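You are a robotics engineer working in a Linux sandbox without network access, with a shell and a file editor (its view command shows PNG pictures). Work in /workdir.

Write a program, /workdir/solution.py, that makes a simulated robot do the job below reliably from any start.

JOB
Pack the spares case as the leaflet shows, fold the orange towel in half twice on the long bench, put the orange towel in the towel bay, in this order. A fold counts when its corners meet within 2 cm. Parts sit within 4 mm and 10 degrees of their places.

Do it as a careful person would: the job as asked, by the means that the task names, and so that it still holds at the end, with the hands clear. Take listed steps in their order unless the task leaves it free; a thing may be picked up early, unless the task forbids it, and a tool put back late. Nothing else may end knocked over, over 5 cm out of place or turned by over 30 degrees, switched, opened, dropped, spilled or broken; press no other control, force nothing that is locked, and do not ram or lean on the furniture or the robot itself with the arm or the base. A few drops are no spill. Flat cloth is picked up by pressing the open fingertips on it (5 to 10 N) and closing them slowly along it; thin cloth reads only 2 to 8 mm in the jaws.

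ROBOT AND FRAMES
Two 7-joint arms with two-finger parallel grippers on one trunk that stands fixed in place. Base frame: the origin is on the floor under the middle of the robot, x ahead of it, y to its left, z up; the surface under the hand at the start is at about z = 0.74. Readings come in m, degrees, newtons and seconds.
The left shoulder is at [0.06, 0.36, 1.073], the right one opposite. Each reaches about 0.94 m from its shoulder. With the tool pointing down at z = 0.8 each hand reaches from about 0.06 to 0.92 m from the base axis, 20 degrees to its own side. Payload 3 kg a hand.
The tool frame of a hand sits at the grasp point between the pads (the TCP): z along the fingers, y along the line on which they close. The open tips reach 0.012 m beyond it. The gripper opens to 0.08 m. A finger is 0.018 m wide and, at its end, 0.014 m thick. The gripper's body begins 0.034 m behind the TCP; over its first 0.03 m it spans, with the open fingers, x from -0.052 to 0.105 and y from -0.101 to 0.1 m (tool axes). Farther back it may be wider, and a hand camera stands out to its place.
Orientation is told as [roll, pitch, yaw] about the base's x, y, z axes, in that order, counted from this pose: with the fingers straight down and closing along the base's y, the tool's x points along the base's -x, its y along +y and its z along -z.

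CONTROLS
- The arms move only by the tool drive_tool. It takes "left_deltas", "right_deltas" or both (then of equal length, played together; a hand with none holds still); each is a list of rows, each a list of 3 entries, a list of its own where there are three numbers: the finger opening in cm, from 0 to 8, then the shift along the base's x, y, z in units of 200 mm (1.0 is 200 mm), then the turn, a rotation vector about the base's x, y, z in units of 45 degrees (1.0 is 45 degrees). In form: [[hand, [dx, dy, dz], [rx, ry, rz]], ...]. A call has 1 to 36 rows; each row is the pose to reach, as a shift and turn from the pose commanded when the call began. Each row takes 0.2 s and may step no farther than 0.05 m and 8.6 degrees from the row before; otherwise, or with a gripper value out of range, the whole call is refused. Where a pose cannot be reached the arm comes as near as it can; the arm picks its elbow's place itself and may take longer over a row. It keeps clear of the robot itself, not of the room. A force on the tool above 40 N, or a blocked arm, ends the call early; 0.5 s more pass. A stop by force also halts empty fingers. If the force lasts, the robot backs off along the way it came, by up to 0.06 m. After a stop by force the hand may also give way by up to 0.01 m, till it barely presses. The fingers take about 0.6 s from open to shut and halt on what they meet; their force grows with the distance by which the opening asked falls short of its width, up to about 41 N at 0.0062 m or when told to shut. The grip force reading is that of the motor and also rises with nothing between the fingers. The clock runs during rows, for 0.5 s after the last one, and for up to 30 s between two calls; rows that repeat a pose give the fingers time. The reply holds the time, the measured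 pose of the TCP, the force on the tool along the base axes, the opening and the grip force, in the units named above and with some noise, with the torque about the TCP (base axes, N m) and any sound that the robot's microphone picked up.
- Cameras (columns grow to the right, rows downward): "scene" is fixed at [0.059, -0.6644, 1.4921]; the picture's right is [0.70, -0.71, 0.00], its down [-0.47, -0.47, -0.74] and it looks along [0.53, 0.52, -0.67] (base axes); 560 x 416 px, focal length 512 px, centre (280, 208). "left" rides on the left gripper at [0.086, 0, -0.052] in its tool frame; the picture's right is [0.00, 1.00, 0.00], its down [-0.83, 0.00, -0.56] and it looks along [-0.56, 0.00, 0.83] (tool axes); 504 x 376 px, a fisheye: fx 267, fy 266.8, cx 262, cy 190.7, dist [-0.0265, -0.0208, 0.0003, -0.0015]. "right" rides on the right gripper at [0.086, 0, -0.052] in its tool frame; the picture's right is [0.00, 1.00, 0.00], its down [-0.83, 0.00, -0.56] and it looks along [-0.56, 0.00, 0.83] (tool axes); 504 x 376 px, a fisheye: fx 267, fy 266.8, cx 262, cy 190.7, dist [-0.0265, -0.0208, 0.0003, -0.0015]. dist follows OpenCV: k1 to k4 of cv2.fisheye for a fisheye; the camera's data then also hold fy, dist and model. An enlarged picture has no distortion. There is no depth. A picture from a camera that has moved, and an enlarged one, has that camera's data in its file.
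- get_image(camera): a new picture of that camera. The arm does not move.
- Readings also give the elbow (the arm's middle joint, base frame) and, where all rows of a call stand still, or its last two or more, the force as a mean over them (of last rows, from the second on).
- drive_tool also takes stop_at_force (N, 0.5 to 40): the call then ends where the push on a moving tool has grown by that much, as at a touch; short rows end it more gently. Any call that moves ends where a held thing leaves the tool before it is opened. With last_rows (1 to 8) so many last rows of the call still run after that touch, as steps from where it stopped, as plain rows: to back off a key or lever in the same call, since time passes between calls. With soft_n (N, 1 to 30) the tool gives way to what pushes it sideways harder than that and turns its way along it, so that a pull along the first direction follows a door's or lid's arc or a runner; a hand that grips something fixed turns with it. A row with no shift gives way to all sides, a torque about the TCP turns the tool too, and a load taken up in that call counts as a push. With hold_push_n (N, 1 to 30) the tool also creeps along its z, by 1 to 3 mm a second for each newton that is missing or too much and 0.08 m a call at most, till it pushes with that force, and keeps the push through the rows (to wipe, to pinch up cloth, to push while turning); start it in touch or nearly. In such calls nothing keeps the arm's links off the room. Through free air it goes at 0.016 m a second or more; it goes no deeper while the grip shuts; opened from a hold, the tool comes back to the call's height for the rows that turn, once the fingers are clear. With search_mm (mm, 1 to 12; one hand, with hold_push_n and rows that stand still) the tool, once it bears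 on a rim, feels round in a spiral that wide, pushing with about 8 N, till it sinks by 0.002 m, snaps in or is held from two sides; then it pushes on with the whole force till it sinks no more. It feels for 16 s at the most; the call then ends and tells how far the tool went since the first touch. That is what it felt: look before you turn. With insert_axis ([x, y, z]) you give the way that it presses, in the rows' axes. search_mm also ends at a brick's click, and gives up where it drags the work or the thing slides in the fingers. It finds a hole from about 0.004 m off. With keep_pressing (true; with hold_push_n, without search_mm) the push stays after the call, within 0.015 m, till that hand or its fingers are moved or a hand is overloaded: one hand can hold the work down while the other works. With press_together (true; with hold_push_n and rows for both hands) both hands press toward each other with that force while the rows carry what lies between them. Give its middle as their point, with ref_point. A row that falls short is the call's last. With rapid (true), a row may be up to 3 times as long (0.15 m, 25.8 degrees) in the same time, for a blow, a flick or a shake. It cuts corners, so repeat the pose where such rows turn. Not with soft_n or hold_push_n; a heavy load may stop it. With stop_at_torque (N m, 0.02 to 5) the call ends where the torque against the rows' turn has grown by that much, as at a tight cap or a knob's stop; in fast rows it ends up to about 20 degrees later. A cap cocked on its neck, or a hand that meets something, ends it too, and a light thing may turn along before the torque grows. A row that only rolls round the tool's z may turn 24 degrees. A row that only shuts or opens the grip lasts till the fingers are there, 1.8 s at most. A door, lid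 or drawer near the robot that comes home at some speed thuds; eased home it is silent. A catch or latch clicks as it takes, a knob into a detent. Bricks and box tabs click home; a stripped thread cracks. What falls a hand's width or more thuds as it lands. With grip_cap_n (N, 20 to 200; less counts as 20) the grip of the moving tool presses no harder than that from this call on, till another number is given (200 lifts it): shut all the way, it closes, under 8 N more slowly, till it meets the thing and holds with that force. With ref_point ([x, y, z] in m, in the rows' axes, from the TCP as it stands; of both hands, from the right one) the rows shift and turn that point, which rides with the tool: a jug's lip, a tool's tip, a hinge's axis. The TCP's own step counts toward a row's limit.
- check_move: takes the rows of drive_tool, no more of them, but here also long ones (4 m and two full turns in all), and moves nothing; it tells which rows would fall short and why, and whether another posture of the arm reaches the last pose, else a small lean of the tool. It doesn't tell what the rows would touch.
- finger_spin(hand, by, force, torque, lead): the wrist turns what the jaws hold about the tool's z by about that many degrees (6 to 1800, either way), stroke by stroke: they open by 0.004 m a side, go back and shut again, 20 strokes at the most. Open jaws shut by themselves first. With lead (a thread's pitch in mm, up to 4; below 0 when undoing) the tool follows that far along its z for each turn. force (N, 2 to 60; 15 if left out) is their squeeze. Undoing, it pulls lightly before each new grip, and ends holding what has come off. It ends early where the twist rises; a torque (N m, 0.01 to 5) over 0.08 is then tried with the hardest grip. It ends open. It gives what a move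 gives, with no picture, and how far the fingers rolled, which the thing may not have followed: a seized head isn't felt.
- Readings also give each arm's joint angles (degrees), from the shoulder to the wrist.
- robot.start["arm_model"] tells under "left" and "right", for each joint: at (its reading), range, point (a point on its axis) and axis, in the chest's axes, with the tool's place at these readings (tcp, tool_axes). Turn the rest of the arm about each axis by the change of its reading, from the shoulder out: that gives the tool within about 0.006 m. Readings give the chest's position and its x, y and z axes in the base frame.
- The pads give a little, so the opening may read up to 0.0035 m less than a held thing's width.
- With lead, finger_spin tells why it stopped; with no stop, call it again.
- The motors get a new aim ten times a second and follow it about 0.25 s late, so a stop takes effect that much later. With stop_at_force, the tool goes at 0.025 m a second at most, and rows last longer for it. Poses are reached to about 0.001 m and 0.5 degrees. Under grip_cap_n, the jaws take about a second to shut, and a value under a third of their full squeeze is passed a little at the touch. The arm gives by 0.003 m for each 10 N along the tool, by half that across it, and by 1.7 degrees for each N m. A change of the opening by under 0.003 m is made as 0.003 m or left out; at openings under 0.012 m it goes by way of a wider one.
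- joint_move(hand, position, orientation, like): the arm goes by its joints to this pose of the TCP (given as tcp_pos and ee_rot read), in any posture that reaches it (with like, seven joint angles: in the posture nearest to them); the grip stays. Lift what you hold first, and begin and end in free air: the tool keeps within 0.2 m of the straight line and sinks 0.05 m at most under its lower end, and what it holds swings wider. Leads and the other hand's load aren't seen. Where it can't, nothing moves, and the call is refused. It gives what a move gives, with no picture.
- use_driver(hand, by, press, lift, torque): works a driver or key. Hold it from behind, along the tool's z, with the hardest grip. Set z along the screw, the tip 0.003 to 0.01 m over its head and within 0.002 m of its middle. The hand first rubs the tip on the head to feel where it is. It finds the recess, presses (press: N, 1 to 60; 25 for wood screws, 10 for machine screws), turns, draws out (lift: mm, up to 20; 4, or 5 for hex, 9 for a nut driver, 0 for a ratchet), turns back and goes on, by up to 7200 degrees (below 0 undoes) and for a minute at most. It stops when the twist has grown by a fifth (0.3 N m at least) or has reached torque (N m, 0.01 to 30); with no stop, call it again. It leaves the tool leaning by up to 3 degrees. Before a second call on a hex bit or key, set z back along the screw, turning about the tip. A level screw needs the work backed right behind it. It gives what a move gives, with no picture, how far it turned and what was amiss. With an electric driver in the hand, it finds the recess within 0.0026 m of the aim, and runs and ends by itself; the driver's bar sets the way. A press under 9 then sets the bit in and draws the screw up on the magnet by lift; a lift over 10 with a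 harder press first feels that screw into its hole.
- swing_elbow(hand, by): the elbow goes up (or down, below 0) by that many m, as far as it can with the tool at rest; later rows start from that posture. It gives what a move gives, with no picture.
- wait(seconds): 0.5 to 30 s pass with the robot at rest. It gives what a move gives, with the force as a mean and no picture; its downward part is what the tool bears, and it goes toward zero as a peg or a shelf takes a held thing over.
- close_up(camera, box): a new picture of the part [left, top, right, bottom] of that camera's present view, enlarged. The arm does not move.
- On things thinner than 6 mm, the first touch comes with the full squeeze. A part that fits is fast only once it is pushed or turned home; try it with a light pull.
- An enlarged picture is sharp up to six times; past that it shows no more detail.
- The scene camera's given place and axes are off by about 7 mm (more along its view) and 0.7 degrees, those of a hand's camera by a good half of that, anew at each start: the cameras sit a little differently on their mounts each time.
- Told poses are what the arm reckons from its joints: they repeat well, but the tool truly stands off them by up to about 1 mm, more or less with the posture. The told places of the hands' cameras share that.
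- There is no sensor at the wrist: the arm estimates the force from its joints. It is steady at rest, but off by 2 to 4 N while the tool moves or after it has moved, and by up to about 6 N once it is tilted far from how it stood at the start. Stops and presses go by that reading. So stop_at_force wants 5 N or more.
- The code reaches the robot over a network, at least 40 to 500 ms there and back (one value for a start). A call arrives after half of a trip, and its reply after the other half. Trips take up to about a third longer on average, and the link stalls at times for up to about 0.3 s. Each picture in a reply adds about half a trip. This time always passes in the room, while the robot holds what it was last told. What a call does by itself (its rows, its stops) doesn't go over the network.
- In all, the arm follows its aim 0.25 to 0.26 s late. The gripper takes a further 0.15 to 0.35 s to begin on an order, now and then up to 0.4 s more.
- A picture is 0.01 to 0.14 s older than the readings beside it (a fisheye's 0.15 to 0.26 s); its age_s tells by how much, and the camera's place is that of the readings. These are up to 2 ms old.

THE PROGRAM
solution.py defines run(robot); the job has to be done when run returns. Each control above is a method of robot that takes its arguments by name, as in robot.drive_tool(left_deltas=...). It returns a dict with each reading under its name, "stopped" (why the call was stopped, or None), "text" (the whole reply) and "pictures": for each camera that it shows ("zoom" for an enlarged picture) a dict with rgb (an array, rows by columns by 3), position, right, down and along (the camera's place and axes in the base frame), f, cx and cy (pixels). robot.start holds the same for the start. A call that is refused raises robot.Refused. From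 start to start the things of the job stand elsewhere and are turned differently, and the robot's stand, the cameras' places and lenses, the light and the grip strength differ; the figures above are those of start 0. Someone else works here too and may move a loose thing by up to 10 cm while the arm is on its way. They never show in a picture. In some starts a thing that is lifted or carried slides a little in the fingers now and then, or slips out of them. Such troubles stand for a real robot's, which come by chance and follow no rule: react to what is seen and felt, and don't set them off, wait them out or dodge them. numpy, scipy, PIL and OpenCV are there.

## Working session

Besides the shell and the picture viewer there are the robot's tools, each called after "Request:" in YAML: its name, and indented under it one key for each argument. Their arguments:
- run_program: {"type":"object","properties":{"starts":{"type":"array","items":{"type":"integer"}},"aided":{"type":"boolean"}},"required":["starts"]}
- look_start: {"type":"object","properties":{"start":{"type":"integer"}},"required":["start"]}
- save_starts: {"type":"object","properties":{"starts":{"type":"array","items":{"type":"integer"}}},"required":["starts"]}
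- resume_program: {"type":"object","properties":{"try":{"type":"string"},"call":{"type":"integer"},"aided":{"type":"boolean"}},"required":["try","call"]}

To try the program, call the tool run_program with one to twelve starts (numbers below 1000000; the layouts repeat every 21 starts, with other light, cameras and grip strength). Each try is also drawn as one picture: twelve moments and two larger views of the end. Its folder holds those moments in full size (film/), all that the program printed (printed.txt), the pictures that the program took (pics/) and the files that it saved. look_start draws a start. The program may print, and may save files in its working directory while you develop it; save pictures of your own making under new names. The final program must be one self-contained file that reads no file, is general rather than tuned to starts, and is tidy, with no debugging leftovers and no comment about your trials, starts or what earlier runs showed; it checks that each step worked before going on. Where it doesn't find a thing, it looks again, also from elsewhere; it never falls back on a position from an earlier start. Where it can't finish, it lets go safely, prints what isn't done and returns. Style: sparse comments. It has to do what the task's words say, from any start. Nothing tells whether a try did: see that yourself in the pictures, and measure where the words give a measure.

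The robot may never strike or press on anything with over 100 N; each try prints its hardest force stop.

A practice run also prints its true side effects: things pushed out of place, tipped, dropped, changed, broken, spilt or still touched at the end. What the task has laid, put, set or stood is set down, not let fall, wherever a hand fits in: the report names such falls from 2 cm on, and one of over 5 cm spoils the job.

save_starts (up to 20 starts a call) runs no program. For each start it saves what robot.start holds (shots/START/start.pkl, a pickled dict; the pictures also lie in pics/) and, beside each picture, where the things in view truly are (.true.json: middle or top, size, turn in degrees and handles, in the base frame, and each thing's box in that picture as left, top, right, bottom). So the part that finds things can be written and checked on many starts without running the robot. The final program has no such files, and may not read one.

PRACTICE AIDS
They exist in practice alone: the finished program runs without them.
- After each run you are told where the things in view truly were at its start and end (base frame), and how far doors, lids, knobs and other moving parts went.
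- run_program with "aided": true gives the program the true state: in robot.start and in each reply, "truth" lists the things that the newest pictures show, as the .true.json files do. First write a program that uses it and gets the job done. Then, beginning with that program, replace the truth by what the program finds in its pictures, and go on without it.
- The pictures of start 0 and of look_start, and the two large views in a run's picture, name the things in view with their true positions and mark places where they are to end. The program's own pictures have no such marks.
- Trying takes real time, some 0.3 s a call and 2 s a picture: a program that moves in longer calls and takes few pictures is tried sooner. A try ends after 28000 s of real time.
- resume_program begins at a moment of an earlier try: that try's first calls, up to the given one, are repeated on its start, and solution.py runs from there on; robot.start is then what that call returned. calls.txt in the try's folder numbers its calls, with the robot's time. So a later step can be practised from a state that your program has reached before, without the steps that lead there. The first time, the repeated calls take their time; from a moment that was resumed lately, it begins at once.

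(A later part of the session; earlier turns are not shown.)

Request:
run_program:
  starts: [61,62,63,65,67,68,71,73,75,77,78,81]
  aided: true

```text
start 61: the program crashed; ended at 645 s after 268 calls; force stops 0; side effects: none; picture: runs/107_start61/film.png
truly, at the start (base frame, m): yellow spares case middle [0.569, -0.381, 0.755], turned -84.0 degrees; green grease pot middle [0.626, 0.183, 0.764], turned 1.0 degrees; orange seal pot middle [0.412, 0.126, 0.768], turned -88.0 degrees; blue line spool middle [0.464, 0.123, 0.761], turned 169.0 degrees; teal defog bottle middle [0.412, 0.211, 0.782], turned 92.0 degrees; marker beacon middle [0.682, 0.142, 0.779], turned -90.0 degrees; black valve stopper middle [0.527, 0.106, 0.763], turned 92.0 degrees; brass valve insert middle [0.625, 0.287, 0.751], turned -4.0 degrees; pink mouthpiece middle [0.496, 0.216, 0.767], turned 155.0 degrees; purple torch battery middle [0.473, 0.279, 0.772], turned 154.0 degrees; inflator nipple middle [0.751, 0.204, 0.748], turned 90.0 degrees; orange towel middle [0.646, -0.076, 0.757], its own corners [[0.631, -0.136, 0.743], [0.545, -0.081, 0.755], [0.602, 0.029, 0.743], [0.783, -0.143, 0.764]], 41% lying open; long bench top [0.749, -0.64, 0.74], turned -90.0 degrees; towel bay top [0.651, -0.372, 0.745], turned -84.0 degrees; spares board middle [0.56, 0.18, 0.748], turned -90.0 degrees
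truly, at the end (base frame, m): yellow spares case middle [0.569, -0.381, 0.755], turned -84.0 degrees; green grease pot middle [0.626, 0.183, 0.764], turned 1.0 degrees; orange seal pot middle [0.412, 0.126, 0.768], turned -88.0 degrees; blue line spool middle [0.464, 0.123, 0.761], turned 169.0 degrees; teal defog bottle middle [0.412, 0.211, 0.782], turned 92.0 degrees; marker beacon middle [0.682, 0.142, 0.779], turned -90.0 degrees; black valve stopper middle [0.527, 0.106, 0.763], turned 92.0 degrees; brass valve insert middle [0.625, 0.287, 0.751], turned -4.0 degrees; pink mouthpiece middle [0.496, 0.216, 0.767], turned 155.0 degrees; purple torch battery middle [0.473, 0.279, 0.772], turned 154.0 degrees; inflator nipple middle [0.751, 0.204, 0.748], turned 90.0 degrees; orange towel middle [0.545, -0.077, 0.743], its own corners [[0.42, -0.225, 0.743], [0.401, 0.054, 0.743], [0.67, 0.069, 0.743], [0.696, -0.203, 0.745]], 100% lying open; long bench top [0.749, -0.64, 0.74], turned -90.0 degrees; towel bay top [0.651, -0.372, 0.745], turned -84.0 degrees; spares board middle [0.56, 0.18, 0.748], turned -90.0 degrees
dev limit

start 62: the program crashed; ended at 641 s after 256 calls; force stops 2, the hardest at 40 N; side effects: none; picture: runs/107_start62/film.png
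truly, at the start (base frame, m): yellow spares case middle [0.492, -0.475, 0.755], turned -105.0 degrees; green grease pot middle [0.532, 0.025, 0.764], turned -109.0 degrees; orange seal pot middle [0.547, 0.196, 0.755], turned 177.0 degrees; blue line spool middle [0.611, 0.088, 0.761], turned -12.0 degrees; teal defog bottle middle [0.336, 0.15, 0.782], turned -8.0 degrees; marker beacon middle [0.376, 0.053, 0.779], turned -7.0 degrees; black valve stopper middle [0.44, -0.06, 0.755], turned 80.0 degrees; brass valve insert middle [0.509, 0.095, 0.76], turned 169.0 degrees; pink mouthpiece middle [0.389, 0.129, 0.767], turned -138.0 degrees; purple torch battery middle [0.336, 0.041, 0.78], turned 166.0 degrees; inflator nipple middle [0.474, 0.151, 0.769], turned -112.0 degrees; orange towel middle [0.572, -0.168, 0.759], its own corners [[0.54, -0.219, 0.743], [0.482, -0.135, 0.743], [0.52, -0.126, 0.779], [0.696, -0.255, 0.743]], 36% lying open; long bench top [0.649, -0.74, 0.74], turned -90.0 degrees; towel bay top [0.571, -0.496, 0.745], turned -105.0 degrees; spares board middle [0.464, 0.086, 0.748], turned -96.0 degrees; spares leaflet middle [0.855, -0.294, 0.873], turned -103.0 degrees
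truly, at the end (base frame, m): yellow spares case middle [0.492, -0.475, 0.755], turned -105.0 degrees; green grease pot middle [0.532, 0.025, 0.764], turned -109.0 degrees; orange seal pot middle [0.547, 0.196, 0.755], turned 177.0 degrees; blue line spool middle [0.611, 0.088, 0.761], turned -12.0 degrees; teal defog bottle middle [0.336, 0.15, 0.782], turned -8.0 degrees; marker beacon middle [0.376, 0.053, 0.779], turned -7.0 degrees; black valve stopper middle [0.441, -0.055, 0.755], turned 74.0 degrees; brass valve insert middle [0.509, 0.095, 0.76], turned 169.0 degrees; pink mouthpiece middle [0.389, 0.129, 0.767], turned -138.0 degrees; purple torch battery middle [0.336, 0.041, 0.78], turned 166.0 degrees; inflator nipple middle [0.474, 0.151, 0.769], turned -112.0 degrees; orange towel middle [0.571, -0.49, 0.759], its own corners [[0.647, -0.445, 0.758], [0.651, -0.449, 0.753], [0.653, -0.454, 0.748], [0.642, -0.453, 0.765]], 27% lying open; long bench top [0.649, -0.74, 0.74], turned -90.0 degrees; towel bay top [0.571, -0.496, 0.745], turned -105.0 degrees; spares leaflet middle [0.855, -0.294, 0.873], turned -103.0 degrees
dev limit

start 63: the program crashed; ended at 641 s after 203 calls; force stops 0; side effects: spares towel is still touched; picture: runs/107_start63/film.png
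truly, at the start (base frame, m): yellow spares case middle [0.507, -0.4, 0.755], turned -1.0 degrees; green grease pot middle [0.593, 0.103, 0.76], turned -63.0 degrees; orange seal pot middle [0.496, 0.073, 0.755], turned -178.0 degrees; blue line spool middle [0.37, 0.164, 0.761], turned -5.0 degrees; teal defog bottle middle [0.621, 0.272, 0.782], turned 170.0 degrees; marker beacon middle [0.616, 0.227, 0.779], turned -56.0 degrees; black valve stopper middle [0.495, 0.216, 0.763], turned 56.0 degrees; brass valve insert middle [0.377, 0.246, 0.76], turned 164.0 degrees; pink mouthpiece middle [0.357, 0.077, 0.751], turned -14.0 degrees; purple torch battery middle [0.576, 0.236, 0.78], turned -88.0 degrees; inflator nipple middle [0.557, 0.266, 0.769], turned 177.0 degrees; orange towel middle [0.594, -0.05, 0.761], its own corners [[0.564, -0.093, 0.743], [0.515, -0.004, 0.743], [0.549, 0.007, 0.78], [0.673, -0.165, 0.743]], 29% lying open; long bench top [0.699, -0.64, 0.74], turned -90.0 degrees; towel bay top [0.508, -0.318, 0.745], turned -1.0 degrees; spares board middle [0.513, 0.196, 0.748], turned -88.0 degrees; spares leaflet middle [0.906, -0.201, 0.873], turned -89.0 degrees
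truly, at the end (base frame, m): yellow spares case middle [0.507, -0.4, 0.755], turned -1.0 degrees; green grease pot middle [0.593, 0.103, 0.76], turned -63.0 degrees; orange seal pot middle [0.476, 0.093, 0.756], turned 174.0 degrees; blue line spool middle [0.37, 0.164, 0.761], turned -5.0 degrees; teal defog bottle middle [0.621, 0.272, 0.782], turned 170.0 degrees; marker beacon middle [0.616, 0.227, 0.779], turned -56.0 degrees; black valve stopper middle [0.495, 0.216, 0.763], turned 56.0 degrees; brass valve insert middle [0.377, 0.246, 0.76], turned 164.0 degrees; pink mouthpiece middle [0.357, 0.077, 0.751], turned -14.0 degrees; purple torch battery middle [0.576, 0.236, 0.78], turned -88.0 degrees; inflator nipple middle [0.557, 0.266, 0.769], turned 177.0 degrees; orange towel middle [0.555, -0.071, 0.743], its own corners [[0.696, 0.066, 0.742], [0.417, 0.068, 0.745], [0.419, -0.21, 0.743], [0.696, -0.206, 0.742]], 100% lying open; long bench top [0.699, -0.64, 0.74], turned -90.0 degrees; towel bay top [0.508, -0.318, 0.745], turned -1.0 degrees; spares board middle [0.513, 0.196, 0.748], turned -88.0 degrees; spares leaflet middle [0.906, -0.201, 0.873], turned -89.0 degrees
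dev limit

start 65: the program crashed; ended at 641 s after 260 calls; force stops 0; side effects: none; picture: runs/107_start65/film.png
truly, at the start (base frame, m): yellow spares case middle [0.625, -0.552, 0.755], turned -77.0 degrees; green grease pot middle [0.637, -0.003, 0.761], turned -96.0 degrees; orange seal pot middle [0.484, 0.12, 0.768], turned -47.0 degrees; blue line spool middle [0.442, 0.053, 0.761], turned -91.0 degrees; teal defog bottle middle [0.745, 0.115, 0.754], turned 89.0 degrees; marker beacon middle [0.36, 0.027, 0.751], turned -87.0 degrees; black valve stopper middle [0.604, 0.164, 0.763], turned 3.0 degrees; brass valve insert middle [0.411, 0.196, 0.751], turned -4.0 degrees; pink mouthpiece middle [0.645, 0.091, 0.767], turned -4.0 degrees; purple torch battery middle [0.484, 0.011, 0.78], turned -95.0 degrees; inflator nipple middle [0.596, 0.074, 0.769], turned 119.0 degrees; orange towel middle [0.619, -0.187, 0.765], its own corners [[0.605, -0.237, 0.743], [0.533, -0.166, 0.751], [0.573, -0.106, 0.775], [0.661, -0.272, 0.749]], 26% lying open; long bench top [0.749, -0.74, 0.74], turned -90.0 degrees; towel bay top [0.705, -0.533, 0.745], turned -77.0 degrees; spares board middle [0.552, 0.09, 0.748], turned -91.0 degrees
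truly, at the end (base frame, m): yellow spares case middle [0.625, -0.552, 0.755], turned -77.0 degrees; green grease pot middle [0.637, -0.003, 0.761], turned -96.0 degrees; orange seal pot middle [0.484, 0.12, 0.768], turned -47.0 degrees; blue line spool middle [0.442, 0.053, 0.761], turned -91.0 degrees; teal defog bottle middle [0.745, 0.115, 0.754], turned 89.0 degrees; marker beacon middle [0.36, 0.027, 0.751], turned -87.0 degrees; black valve stopper middle [0.604, 0.164, 0.763], turned 3.0 degrees; brass valve insert middle [0.411, 0.196, 0.751], turned -4.0 degrees; pink mouthpiece middle [0.645, 0.091, 0.767], turned -4.0 degrees; purple torch battery middle [0.484, 0.011, 0.78], turned -95.0 degrees; inflator nipple middle [0.596, 0.074, 0.769], turned 119.0 degrees; orange towel middle [0.546, -0.266, 0.752], its own corners [[0.635, -0.115, 0.744], [0.553, -0.202, 0.777], [0.399, -0.384, 0.751], [0.557, -0.262, 0.743]], 42% lying open; long bench top [0.749, -0.74, 0.74], turned -90.0 degrees; towel bay top [0.705, -0.533, 0.745], turned -77.0 degrees; spares board middle [0.552, 0.09, 0.748], turned -91.0 degrees; spares leaflet middle [0.952, -0.246, 0.873], turned -85.0 degrees
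dev limit

start 67: the program crashed; ended at 645 s after 246 calls; force stops 1, the hardest at 40 N; side effects: none; picture: runs/107_start67/film.png
truly, at the start (base frame, m): yellow spares case middle [0.484, -0.255, 0.755], turned -6.0 degrees; green grease pot middle [0.559, 0.266, 0.764], turned -91.0 degrees; orange seal pot middle [0.476, 0.369, 0.768], turned -180.0 degrees; blue line spool middle [0.345, 0.358, 0.761], turned 172.0 degrees; teal defog bottle middle [0.592, 0.333, 0.782], turned -67.0 degrees; marker beacon middle [0.41, 0.292, 0.779], turned 132.0 degrees; black valve stopper middle [0.446, 0.17, 0.755], turned 89.0 degrees; brass valve insert middle [0.355, 0.253, 0.76], turned -13.0 degrees; pink mouthpiece middle [0.669, 0.214, 0.759], turned 83.0 degrees; purple torch battery middle [0.395, 0.378, 0.78], turned -143.0 degrees; inflator nipple middle [0.545, 0.357, 0.769], turned -75.0 degrees; orange towel middle [0.604, 0.037, 0.763], its own corners [[0.588, -0.006, 0.743], [0.523, 0.066, 0.757], [0.553, 0.125, 0.77], [0.638, -0.052, 0.747]], 27% lying open; long bench top [0.699, -0.54, 0.74], turned -90.0 degrees; towel bay top [0.492, -0.174, 0.745], turned -6.0 degrees; spares board middle [0.496, 0.306, 0.748], turned -91.0 degrees
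truly, at the end (base frame, m): yellow spares case middle [0.484, -0.255, 0.755], turned -6.0 degrees; green grease pot middle [0.559, 0.266, 0.764], turned -91.0 degrees; orange seal pot middle [0.476, 0.369, 0.768], turned -180.0 degrees; blue line spool middle [0.345, 0.358, 0.761], turned 172.0 degrees; teal defog bottle middle [0.592, 0.333, 0.782], turned -67.0 degrees; marker beacon middle [0.41, 0.292, 0.779], turned 132.0 degrees; black valve stopper middle [0.446, 0.17, 0.755], turned 89.0 degrees; brass valve insert middle [0.355, 0.253, 0.76], turned -13.0 degrees; pink mouthpiece middle [0.669, 0.214, 0.759], turned 83.0 degrees; purple torch battery middle [0.395, 0.378, 0.78], turned -143.0 degrees; inflator nipple middle [0.545, 0.357, 0.769], turned -75.0 degrees; orange towel middle [0.691, 0.115, 0.752], its own corners [[0.765, 0.162, 0.743], [0.764, 0.167, 0.751], [0.767, 0.172, 0.758], [0.761, 0.161, 0.763]], 28% lying open; long bench top [0.699, -0.54, 0.74], turned -90.0 degrees; towel bay top [0.492, -0.174, 0.745], turned -6.0 degrees; spares leaflet middle [0.933, -0.081, 0.873], turned -99.0 degrees; spares board middle [0.496, 0.306, 0.748], turned -91.0 degrees
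dev limit

start 68: the program crashed; ended at 641 s after 221 calls; force stops 0; side effects: spares towel is still touched; picture: runs/107_start68/film.png
truly, at the start (base frame, m): yellow spares case middle [0.538, -0.491, 0.755], turned 94.0 degrees; green grease pot middle [0.638, 0.134, 0.764], turned -97.0 degrees; orange seal pot middle [0.397, 0.22, 0.768], turned 116.0 degrees; blue line spool middle [0.419, 0.106, 0.761], turned -166.0 degrees; teal defog bottle middle [0.624, 0.221, 0.782], turned 33.0 degrees; marker beacon middle [0.694, 0.121, 0.779], turned 153.0 degrees; black valve stopper middle [0.535, 0.13, 0.763], turned 162.0 degrees; brass valve insert middle [0.468, 0.036, 0.751], turned -171.0 degrees; pink mouthpiece middle [0.543, 0.188, 0.767], turned -87.0 degrees; purple torch battery middle [0.531, 0.033, 0.749], turned 3.0 degrees; inflator nipple middle [0.415, 0.167, 0.769], turned -98.0 degrees; orange towel middle [0.655, -0.105, 0.763], its own corners [[0.638, -0.152, 0.743], [0.573, -0.075, 0.759], [0.598, -0.017, 0.774], [0.697, -0.192, 0.748]], 27% lying open; long bench top [0.749, -0.69, 0.74], turned -90.0 degrees; towel bay top [0.456, -0.497, 0.745], turned 94.0 degrees; spares board middle [0.539, 0.15, 0.748], turned -87.0 degrees; spares leaflet middle [0.927, -0.224, 0.873], turned -91.0 degrees
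truly, at the end (base frame, m): yellow spares case middle [0.538, -0.491, 0.755], turned 94.0 degrees; green grease pot middle [0.638, 0.134, 0.764], turned -97.0 degrees; orange seal pot middle [0.397, 0.22, 0.768], turned 116.0 degrees; blue line spool middle [0.419, 0.106, 0.761], turned -166.0 degrees; teal defog bottle middle [0.624, 0.221, 0.782], turned 33.0 degrees; marker beacon middle [0.694, 0.121, 0.779], turned 153.0 degrees; black valve stopper middle [0.535, 0.13, 0.763], turned 162.0 degrees; brass valve insert middle [0.468, 0.036, 0.751], turned -171.0 degrees; pink mouthpiece middle [0.543, 0.188, 0.767], turned -87.0 degrees; purple torch battery middle [0.493, 0.031, 0.749], turned -177.0 degrees; inflator nipple middle [0.415, 0.167, 0.769], turned -98.0 degrees; orange towel middle [0.533, -0.202, 0.754], its own corners [[0.409, -0.21, 0.743], [0.441, -0.25, 0.743], [0.598, -0.113, 0.743], [0.512, -0.278, 0.743]], 35% lying open; long bench top [0.749, -0.69, 0.74], turned -90.0 degrees; towel bay top [0.456, -0.497, 0.745], turned 94.0 degrees; spares board middle [0.539, 0.15, 0.748], turned -87.0 degrees
dev limit

start 71: the program crashed; ended at 652 s after 280 calls; force stops 0; side effects: spares towel is still touched; picture: runs/107_start71/film.png
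truly, at the start (base frame, m): yellow spares case middle [0.636, -0.51, 0.755], turned -179.0 degrees; green grease pot middle [0.572, 0.05, 0.761], turned -25.0 degrees; orange seal pot middle [0.46, 0.073, 0.768], turned -42.0 degrees; blue line spool middle [0.701, 0.188, 0.761], turned -76.0 degrees; teal defog bottle middle [0.621, 0.116, 0.782], turned 69.0 degrees; marker beacon middle [0.701, 0.067, 0.779], turned 116.0 degrees; black valve stopper middle [0.417, 0.219, 0.763], turned 156.0 degrees; brass valve insert middle [0.563, 0.131, 0.76], turned 10.0 degrees; pink mouthpiece middle [0.594, 0.208, 0.767], turned 89.0 degrees; purple torch battery middle [0.478, 0.193, 0.78], turned -77.0 degrees; inflator nipple middle [0.414, 0.175, 0.769], turned -26.0 degrees; orange towel middle [0.655, -0.126, 0.758], its own corners [[0.623, -0.179, 0.743], [0.562, -0.099, 0.744], [0.608, -0.082, 0.78], [0.781, -0.211, 0.743]], 38% lying open; long bench top [0.749, -0.69, 0.74], turned -90.0 degrees; towel bay top [0.638, -0.592, 0.745], turned -179.0 degrees; spares board middle [0.566, 0.143, 0.748], turned -93.0 degrees; spares leaflet middle [0.929, -0.245, 0.873], turned -95.0 degrees
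truly, at the end (base frame, m): yellow spares case middle [0.636, -0.51, 0.755], turned -179.0 degrees; green grease pot middle [0.572, 0.05, 0.761], turned -25.0 degrees; orange seal pot middle [0.46, 0.073, 0.768], turned -42.0 degrees; blue line spool middle [0.701, 0.188, 0.761], turned -76.0 degrees; teal defog bottle middle [0.621, 0.116, 0.782], turned 69.0 degrees; marker beacon middle [0.701, 0.067, 0.779], turned 116.0 degrees; black valve stopper middle [0.417, 0.219, 0.763], turned 156.0 degrees; brass valve insert middle [0.563, 0.131, 0.76], turned 10.0 degrees; pink mouthpiece middle [0.594, 0.208, 0.767], turned 89.0 degrees; purple torch battery middle [0.478, 0.193, 0.78], turned -77.0 degrees; inflator nipple middle [0.414, 0.175, 0.769], turned -26.0 degrees; orange towel middle [0.635, -0.586, 0.758], its own corners [[0.563, -0.53, 0.75], [0.577, -0.531, 0.765], [0.573, -0.525, 0.757], [0.571, -0.557, 0.754]], 27% lying open; long bench top [0.749, -0.69, 0.74], turned -90.0 degrees; towel bay top [0.638, -0.592, 0.745], turned -179.0 degrees
dev limit

start 73: the program crashed; ended at 642 s after 235 calls; force stops 0; side effects: none; picture: runs/107_start73/film.png
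truly, at the start (base frame, m): yellow spares case middle [0.541, -0.5, 0.755], turned 154.0 degrees; green grease pot middle [0.505, 0.188, 0.764], turned -163.0 degrees; orange seal pot middle [0.437, 0.019, 0.755], turned -176.0 degrees; blue line spool middle [0.342, 0.073, 0.759], turned 31.0 degrees; teal defog bottle middle [0.7, 0.202, 0.754], turned -88.0 degrees; marker beacon middle [0.615, 0.135, 0.779], turned 48.0 degrees; black valve stopper middle [0.609, 0.081, 0.763], turned -161.0 degrees; brass valve insert middle [0.557, 0.061, 0.76], turned 10.0 degrees; pink mouthpiece middle [0.576, 0.248, 0.751], turned -174.0 degrees; purple torch battery middle [0.695, 0.066, 0.749], turned -13.0 degrees; inflator nipple middle [0.515, 0.068, 0.769], turned 118.0 degrees; orange towel middle [0.604, -0.104, 0.756], its own corners [[0.584, -0.166, 0.743], [0.504, -0.104, 0.757], [0.556, 0.004, 0.743], [0.736, -0.166, 0.776]], 44% lying open; long bench top [0.699, -0.69, 0.74], turned -90.0 degrees; towel bay top [0.505, -0.573, 0.745], turned 154.0 degrees; spares board middle [0.505, 0.14, 0.748], turned -90.0 degrees
truly, at the end (base frame, m): yellow spares case middle [0.541, -0.5, 0.755], turned 154.0 degrees; green grease pot middle [0.505, 0.188, 0.764], turned -163.0 degrees; orange seal pot middle [0.426, 0.022, 0.756], turned -176.0 degrees; blue line spool middle [0.342, 0.073, 0.759], turned 31.0 degrees; teal defog bottle middle [0.7, 0.202, 0.754], turned -88.0 degrees; marker beacon middle [0.615, 0.135, 0.779], turned 48.0 degrees; black valve stopper middle [0.609, 0.081, 0.763], turned -161.0 degrees; brass valve insert middle [0.557, 0.061, 0.76], turned 10.0 degrees; pink mouthpiece middle [0.576, 0.248, 0.751], turned -174.0 degrees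; purple torch battery middle [0.695, 0.066, 0.749], turned -13.0 degrees; inflator nipple middle [0.515, 0.068, 0.769], turned 118.0 degrees; orange towel middle [0.552, -0.142, 0.743], its own corners [[0.49, -0.322, 0.743], [0.369, -0.076, 0.747], [0.613, 0.039, 0.743], [0.73, -0.203, 0.743]], 98% lying open; long bench top [0.699, -0.69, 0.74], turned -90.0 degrees; towel bay top [0.505, -0.573, 0.745], turned 154.0 degrees; spares board middle [0.505, 0.14, 0.748], turned -90.0 degrees
dev limit

start 75: the program crashed; ended at 651 s after 227 calls; force stops 0; side effects: spares towel is still touched; picture: runs/107_start75/film.png
truly, at the start (base frame, m): yellow spares case middle [0.5, -0.447, 0.755], turned 16.0 degrees; green grease pot middle [0.415, 0.239, 0.761], turned -99.0 degrees; orange seal pot middle [0.331, 0.106, 0.768], turned -10.0 degrees; blue line spool middle [0.389, 0.058, 0.759], turned -19.0 degrees; teal defog bottle middle [0.383, 0.119, 0.782], turned 10.0 degrees; marker beacon middle [0.445, 0.033, 0.751], turned -175.0 degrees; black valve stopper middle [0.438, 0.139, 0.763], turned 140.0 degrees; brass valve insert middle [0.593, 0.132, 0.76], turned -153.0 degrees; pink mouthpiece middle [0.519, 0.216, 0.767], turned 2.0 degrees; purple torch battery middle [0.269, 0.164, 0.749], turned 93.0 degrees; inflator nipple middle [0.593, 0.029, 0.748], turned -176.0 degrees; orange towel middle [0.549, -0.131, 0.764], its own corners [[0.534, -0.178, 0.743], [0.465, -0.108, 0.752], [0.5, -0.049, 0.772], [0.589, -0.218, 0.748]], 26% lying open; long bench top [0.649, -0.69, 0.74], turned -90.0 degrees; towel bay top [0.478, -0.368, 0.745], turned 16.0 degrees; spares board middle [0.467, 0.145, 0.748], turned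 -90.0 degrees; spares leaflet middle [0.913, -0.269, 0.873], turned -92.0 degrees
truly, at the end (base frame, m): yellow spares case middle [0.5, -0.447, 0.755], turned 16.0 degrees; green grease pot middle [0.415, 0.239, 0.761], turned -99.0 degrees; orange seal pot middle [0.331, 0.106, 0.768], turned -10.0 degrees; blue line spool middle [0.389, 0.058, 0.759], turned -19.0 degrees; teal defog bottle middle [0.383, 0.119, 0.782], turned 10.0 degrees; marker beacon middle [0.416, 0.033, 0.751], turned -29.0 degrees; black valve stopper middle [0.438, 0.139, 0.763], turned 140.0 degrees; brass valve insert middle [0.593, 0.132, 0.76], turned -153.0 degrees; pink mouthpiece middle [0.519, 0.216, 0.767], turned 2.0 degrees; purple torch battery middle [0.269, 0.164, 0.749], turned 93.0 degrees; inflator nipple middle [0.649, 0.033, 0.748], turned 4.0 degrees; orange towel middle [0.573, -0.15, 0.755], its own corners [[0.605, -0.1, 0.746], [0.56, -0.045, 0.778], [0.436, -0.195, 0.752], [0.614, -0.08, 0.762]], 34% lying open; long bench top [0.649, -0.69, 0.74], turned -90.0 degrees; towel bay top [0.478, -0.368, 0.745], turned 16.0 degrees; spares board middle [0.467, 0.145, 0.748], turned -90.0 degrees; spares leaflet middle [0.913, -0.269, 0.873], turned -92.0 degrees
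dev limit

start 77: the program crashed; ended at 645 s after 240 calls; force stops 0; side effects: none; picture: runs/107_start77/film.png
truly, at the start (base frame, m): yellow spares case middle [0.501, -0.541, 0.755], turned 179.0 degrees; green grease pot middle [0.335, 0.184, 0.761], turned 17.0 degrees; orange seal pot middle [0.329, 0.116, 0.768], turned 173.0 degrees; blue line spool middle [0.304, 0.043, 0.761], turned 5.0 degrees; teal defog bottle middle [0.5, 0.157, 0.782], turned -20.0 degrees; marker beacon middle [0.458, 0.066, 0.779], turned -42.0 degrees; black valve stopper middle [0.515, -0.029, 0.755], turned -1.0 degrees; brass valve insert middle [0.414, 0.139, 0.76], turned 104.0 degrees; pink mouthpiece middle [0.59, 0.055, 0.767], turned 119.0 degrees; purple torch battery middle [0.541, 0.167, 0.78], turned 8.0 degrees; inflator nipple middle [0.469, 0.003, 0.761], turned -19.0 degrees; orange towel middle [0.541, -0.198, 0.758], its own corners [[0.499, -0.247, 0.743], [0.452, -0.157, 0.743], [0.515, -0.129, 0.786], [0.65, -0.308, 0.743]], 39% lying open; long bench top [0.649, -0.74, 0.74], turned -90.0 degrees; towel bay top [0.499, -0.623, 0.745], turned 179.0 degrees; spares board middle [0.455, 0.09, 0.748], turned -90.0 degrees; spares leaflet middle [0.851, -0.315, 0.873], turned -100.0 degrees
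truly, at the end (base frame, m): yellow spares case middle [0.501, -0.541, 0.755], turned 179.0 degrees; green grease pot middle [0.335, 0.184, 0.761], turned 17.0 degrees; orange seal pot middle [0.329, 0.116, 0.768], turned 173.0 degrees; blue line spool middle [0.304, 0.043, 0.761], turned 5.0 degrees; teal defog bottle middle [0.5, 0.157, 0.782], turned -20.0 degrees; marker beacon middle [0.458, 0.066, 0.779], turned -42.0 degrees; black valve stopper middle [0.595, -0.005, 0.755], turned 65.0 degrees; brass valve insert middle [0.414, 0.139, 0.76], turned 104.0 degrees; pink mouthpiece middle [0.59, 0.055, 0.767], turned 119.0 degrees; purple torch battery middle [0.541, 0.167, 0.78], turned 8.0 degrees; inflator nipple middle [0.469, 0.003, 0.761], turned -19.0 degrees; orange towel middle [0.529, -0.177, 0.746], its own corners [[0.406, -0.294, 0.743], [0.384, -0.078, 0.752], [0.62, -0.212, 0.748], [0.676, -0.284, 0.746]], 73% lying open; long bench top [0.649, -0.74, 0.74], turned -90.0 degrees; towel bay top [0.499, -0.623, 0.745], turned 179.0 degrees; spares board middle [0.455, 0.09, 0.748], turned -90.0 degrees; spares leaflet middle [0.852, -0.315, 0.873], turned -100.0 degrees
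dev limit

start 78: the program crashed; ended at 644 s after 215 calls; force stops 0; side effects: spares towel is still touched; picture: runs/107_start78/film.png
truly, at the start (base frame, m): yellow spares case middle [0.858, -0.28, 0.755], turned -118.0 degrees; green grease pot middle [0.264, 0.14, 0.761], turned 101.0 degrees; orange seal pot middle [0.45, 0.052, 0.755], turned 46.0 degrees; blue line spool middle [0.537, 0.216, 0.761], turned -76.0 degrees; teal defog bottle middle [0.414, 0.23, 0.782], turned -98.0 degrees; marker beacon middle [0.471, 0.376, 0.771], turned -22.0 degrees; black valve stopper middle [0.33, 0.158, 0.763], turned -45.0 degrees; brass valve insert middle [0.467, 0.163, 0.76], turned -180.0 degrees; pink mouthpiece middle [0.342, 0.11, 0.767], turned -138.0 degrees; purple torch battery middle [0.4, 0.299, 0.772], turned 90.0 degrees; inflator nipple middle [0.332, 0.228, 0.761], turned 133.0 degrees; orange towel middle [0.683, 0.076, 0.764], its own corners [[0.704, 0.031, 0.743], [0.601, 0.037, 0.753], [0.591, 0.103, 0.771], [0.776, 0.043, 0.748]], 27% lying open; long bench top [1.159, -0.241, 0.74], turned -45.0 degrees; towel bay top [0.931, -0.318, 0.745], turned -118.0 degrees; spares board middle [0.435, 0.209, 0.748], turned -45.0 degrees
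truly, at the end (base frame, m): yellow spares case middle [0.858, -0.28, 0.755], turned -118.0 degrees; green grease pot middle [0.264, 0.14, 0.761], turned 101.0 degrees; orange seal pot middle [0.508, 0.136, 0.756], turned 51.0 degrees; blue line spool middle [0.537, 0.216, 0.761], turned -76.0 degrees; teal defog bottle middle [0.414, 0.23, 0.782], turned -98.0 degrees; marker beacon middle [0.471, 0.376, 0.771], turned -22.0 degrees; black valve stopper middle [0.33, 0.158, 0.763], turned -45.0 degrees; brass valve insert middle [0.467, 0.163, 0.76], turned -180.0 degrees; pink mouthpiece middle [0.342, 0.11, 0.767], turned -138.0 degrees; purple torch battery middle [0.4, 0.299, 0.772], turned 90.0 degrees; inflator nipple middle [0.332, 0.228, 0.761], turned 133.0 degrees; orange towel middle [0.602, 0.003, 0.743], its own corners [[0.793, -0.003, 0.743], [0.601, -0.191, 0.743], [0.406, 0.008, 0.743], [0.605, 0.199, 0.742]], 100% lying open; long bench top [1.159, -0.241, 0.74], turned -45.0 degrees; towel bay top [0.931, -0.318, 0.745], turned -118.0 degrees; spares board middle [0.435, 0.209, 0.748], turned -45.0 degrees; spares leaflet middle [0.904, 0.315, 0.873], turned -48.0 degrees
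truly, parts that move: door turns from 0 (shut) to 100 (open) degrees: 0 at the start, 0 to 0 on the way, 0 at the end
dev limit

start 81: the program crashed; ended at 645 s after 229 calls; force stops 2, the hardest at 40 N; side effects: spares towel is still touched; picture: runs/107_start81/film.png
truly, at the start (base frame, m): yellow spares case middle [0.438, -0.456, 0.755], turned -173.0 degrees; green grease pot middle [0.417, 0.1, 0.761], turned 159.0 degrees; orange seal pot middle [0.375, 0.25, 0.768], turned 12.0 degrees; blue line spool middle [0.372, 0.175, 0.761], turned -115.0 degrees; teal defog bottle middle [0.578, 0.268, 0.782], turned 72.0 degrees; marker beacon middle [0.579, 0.123, 0.779], turned -105.0 degrees; black valve stopper middle [0.311, 0.201, 0.763], turned -133.0 degrees; brass valve insert middle [0.316, 0.089, 0.751], turned -178.0 degrees; pink mouthpiece middle [0.518, 0.263, 0.767], turned 177.0 degrees; purple torch battery middle [0.509, 0.128, 0.78], turned -175.0 degrees; inflator nipple middle [0.524, 0.174, 0.769], turned -54.0 degrees; orange towel middle [0.598, -0.09, 0.759], its own corners [[0.568, -0.138, 0.743], [0.512, -0.054, 0.743], [0.547, -0.041, 0.78], [0.721, -0.174, 0.743]], 36% lying open; long bench top [0.649, -0.64, 0.74], turned -90.0 degrees; towel bay top [0.449, -0.538, 0.745], turned -173.0 degrees; spares board middle [0.459, 0.193, 0.748], turned -90.0 degrees
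truly, at the end (base frame, m): yellow spares case middle [0.438, -0.456, 0.755], turned -173.0 degrees; green grease pot middle [0.417, 0.1, 0.761], turned 159.0 degrees; orange seal pot middle [0.375, 0.25, 0.768], turned 12.0 degrees; blue line spool middle [0.372, 0.175, 0.761], turned -115.0 degrees; teal defog bottle middle [0.578, 0.268, 0.782], turned 72.0 degrees; marker beacon middle [0.562, 0.085, 0.751], turned 131.0 degrees; black valve stopper middle [0.311, 0.201, 0.763], turned -133.0 degrees; brass valve insert middle [0.316, 0.089, 0.751], turned -178.0 degrees; pink mouthpiece middle [0.518, 0.263, 0.767], turned 177.0 degrees; purple torch battery middle [0.509, 0.128, 0.78], turned -175.0 degrees; inflator nipple middle [0.524, 0.174, 0.769], turned -54.0 degrees; orange towel middle [0.571, -0.07, 0.745], its own corners [[0.663, -0.204, 0.743], [0.681, 0.064, 0.742], [0.438, 0.059, 0.743], [0.497, -0.158, 0.746]], 83% lying open; long bench top [0.649, -0.64, 0.74], turned -90.0 degrees; towel bay top [0.449, -0.538, 0.745], turned -173.0 degrees; spares leaflet middle [0.892, -0.103, 0.873], turned -98.0 degrees; spares board middle [0.459, 0.193, 0.748], turned -90.0 degrees
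dev limit
```

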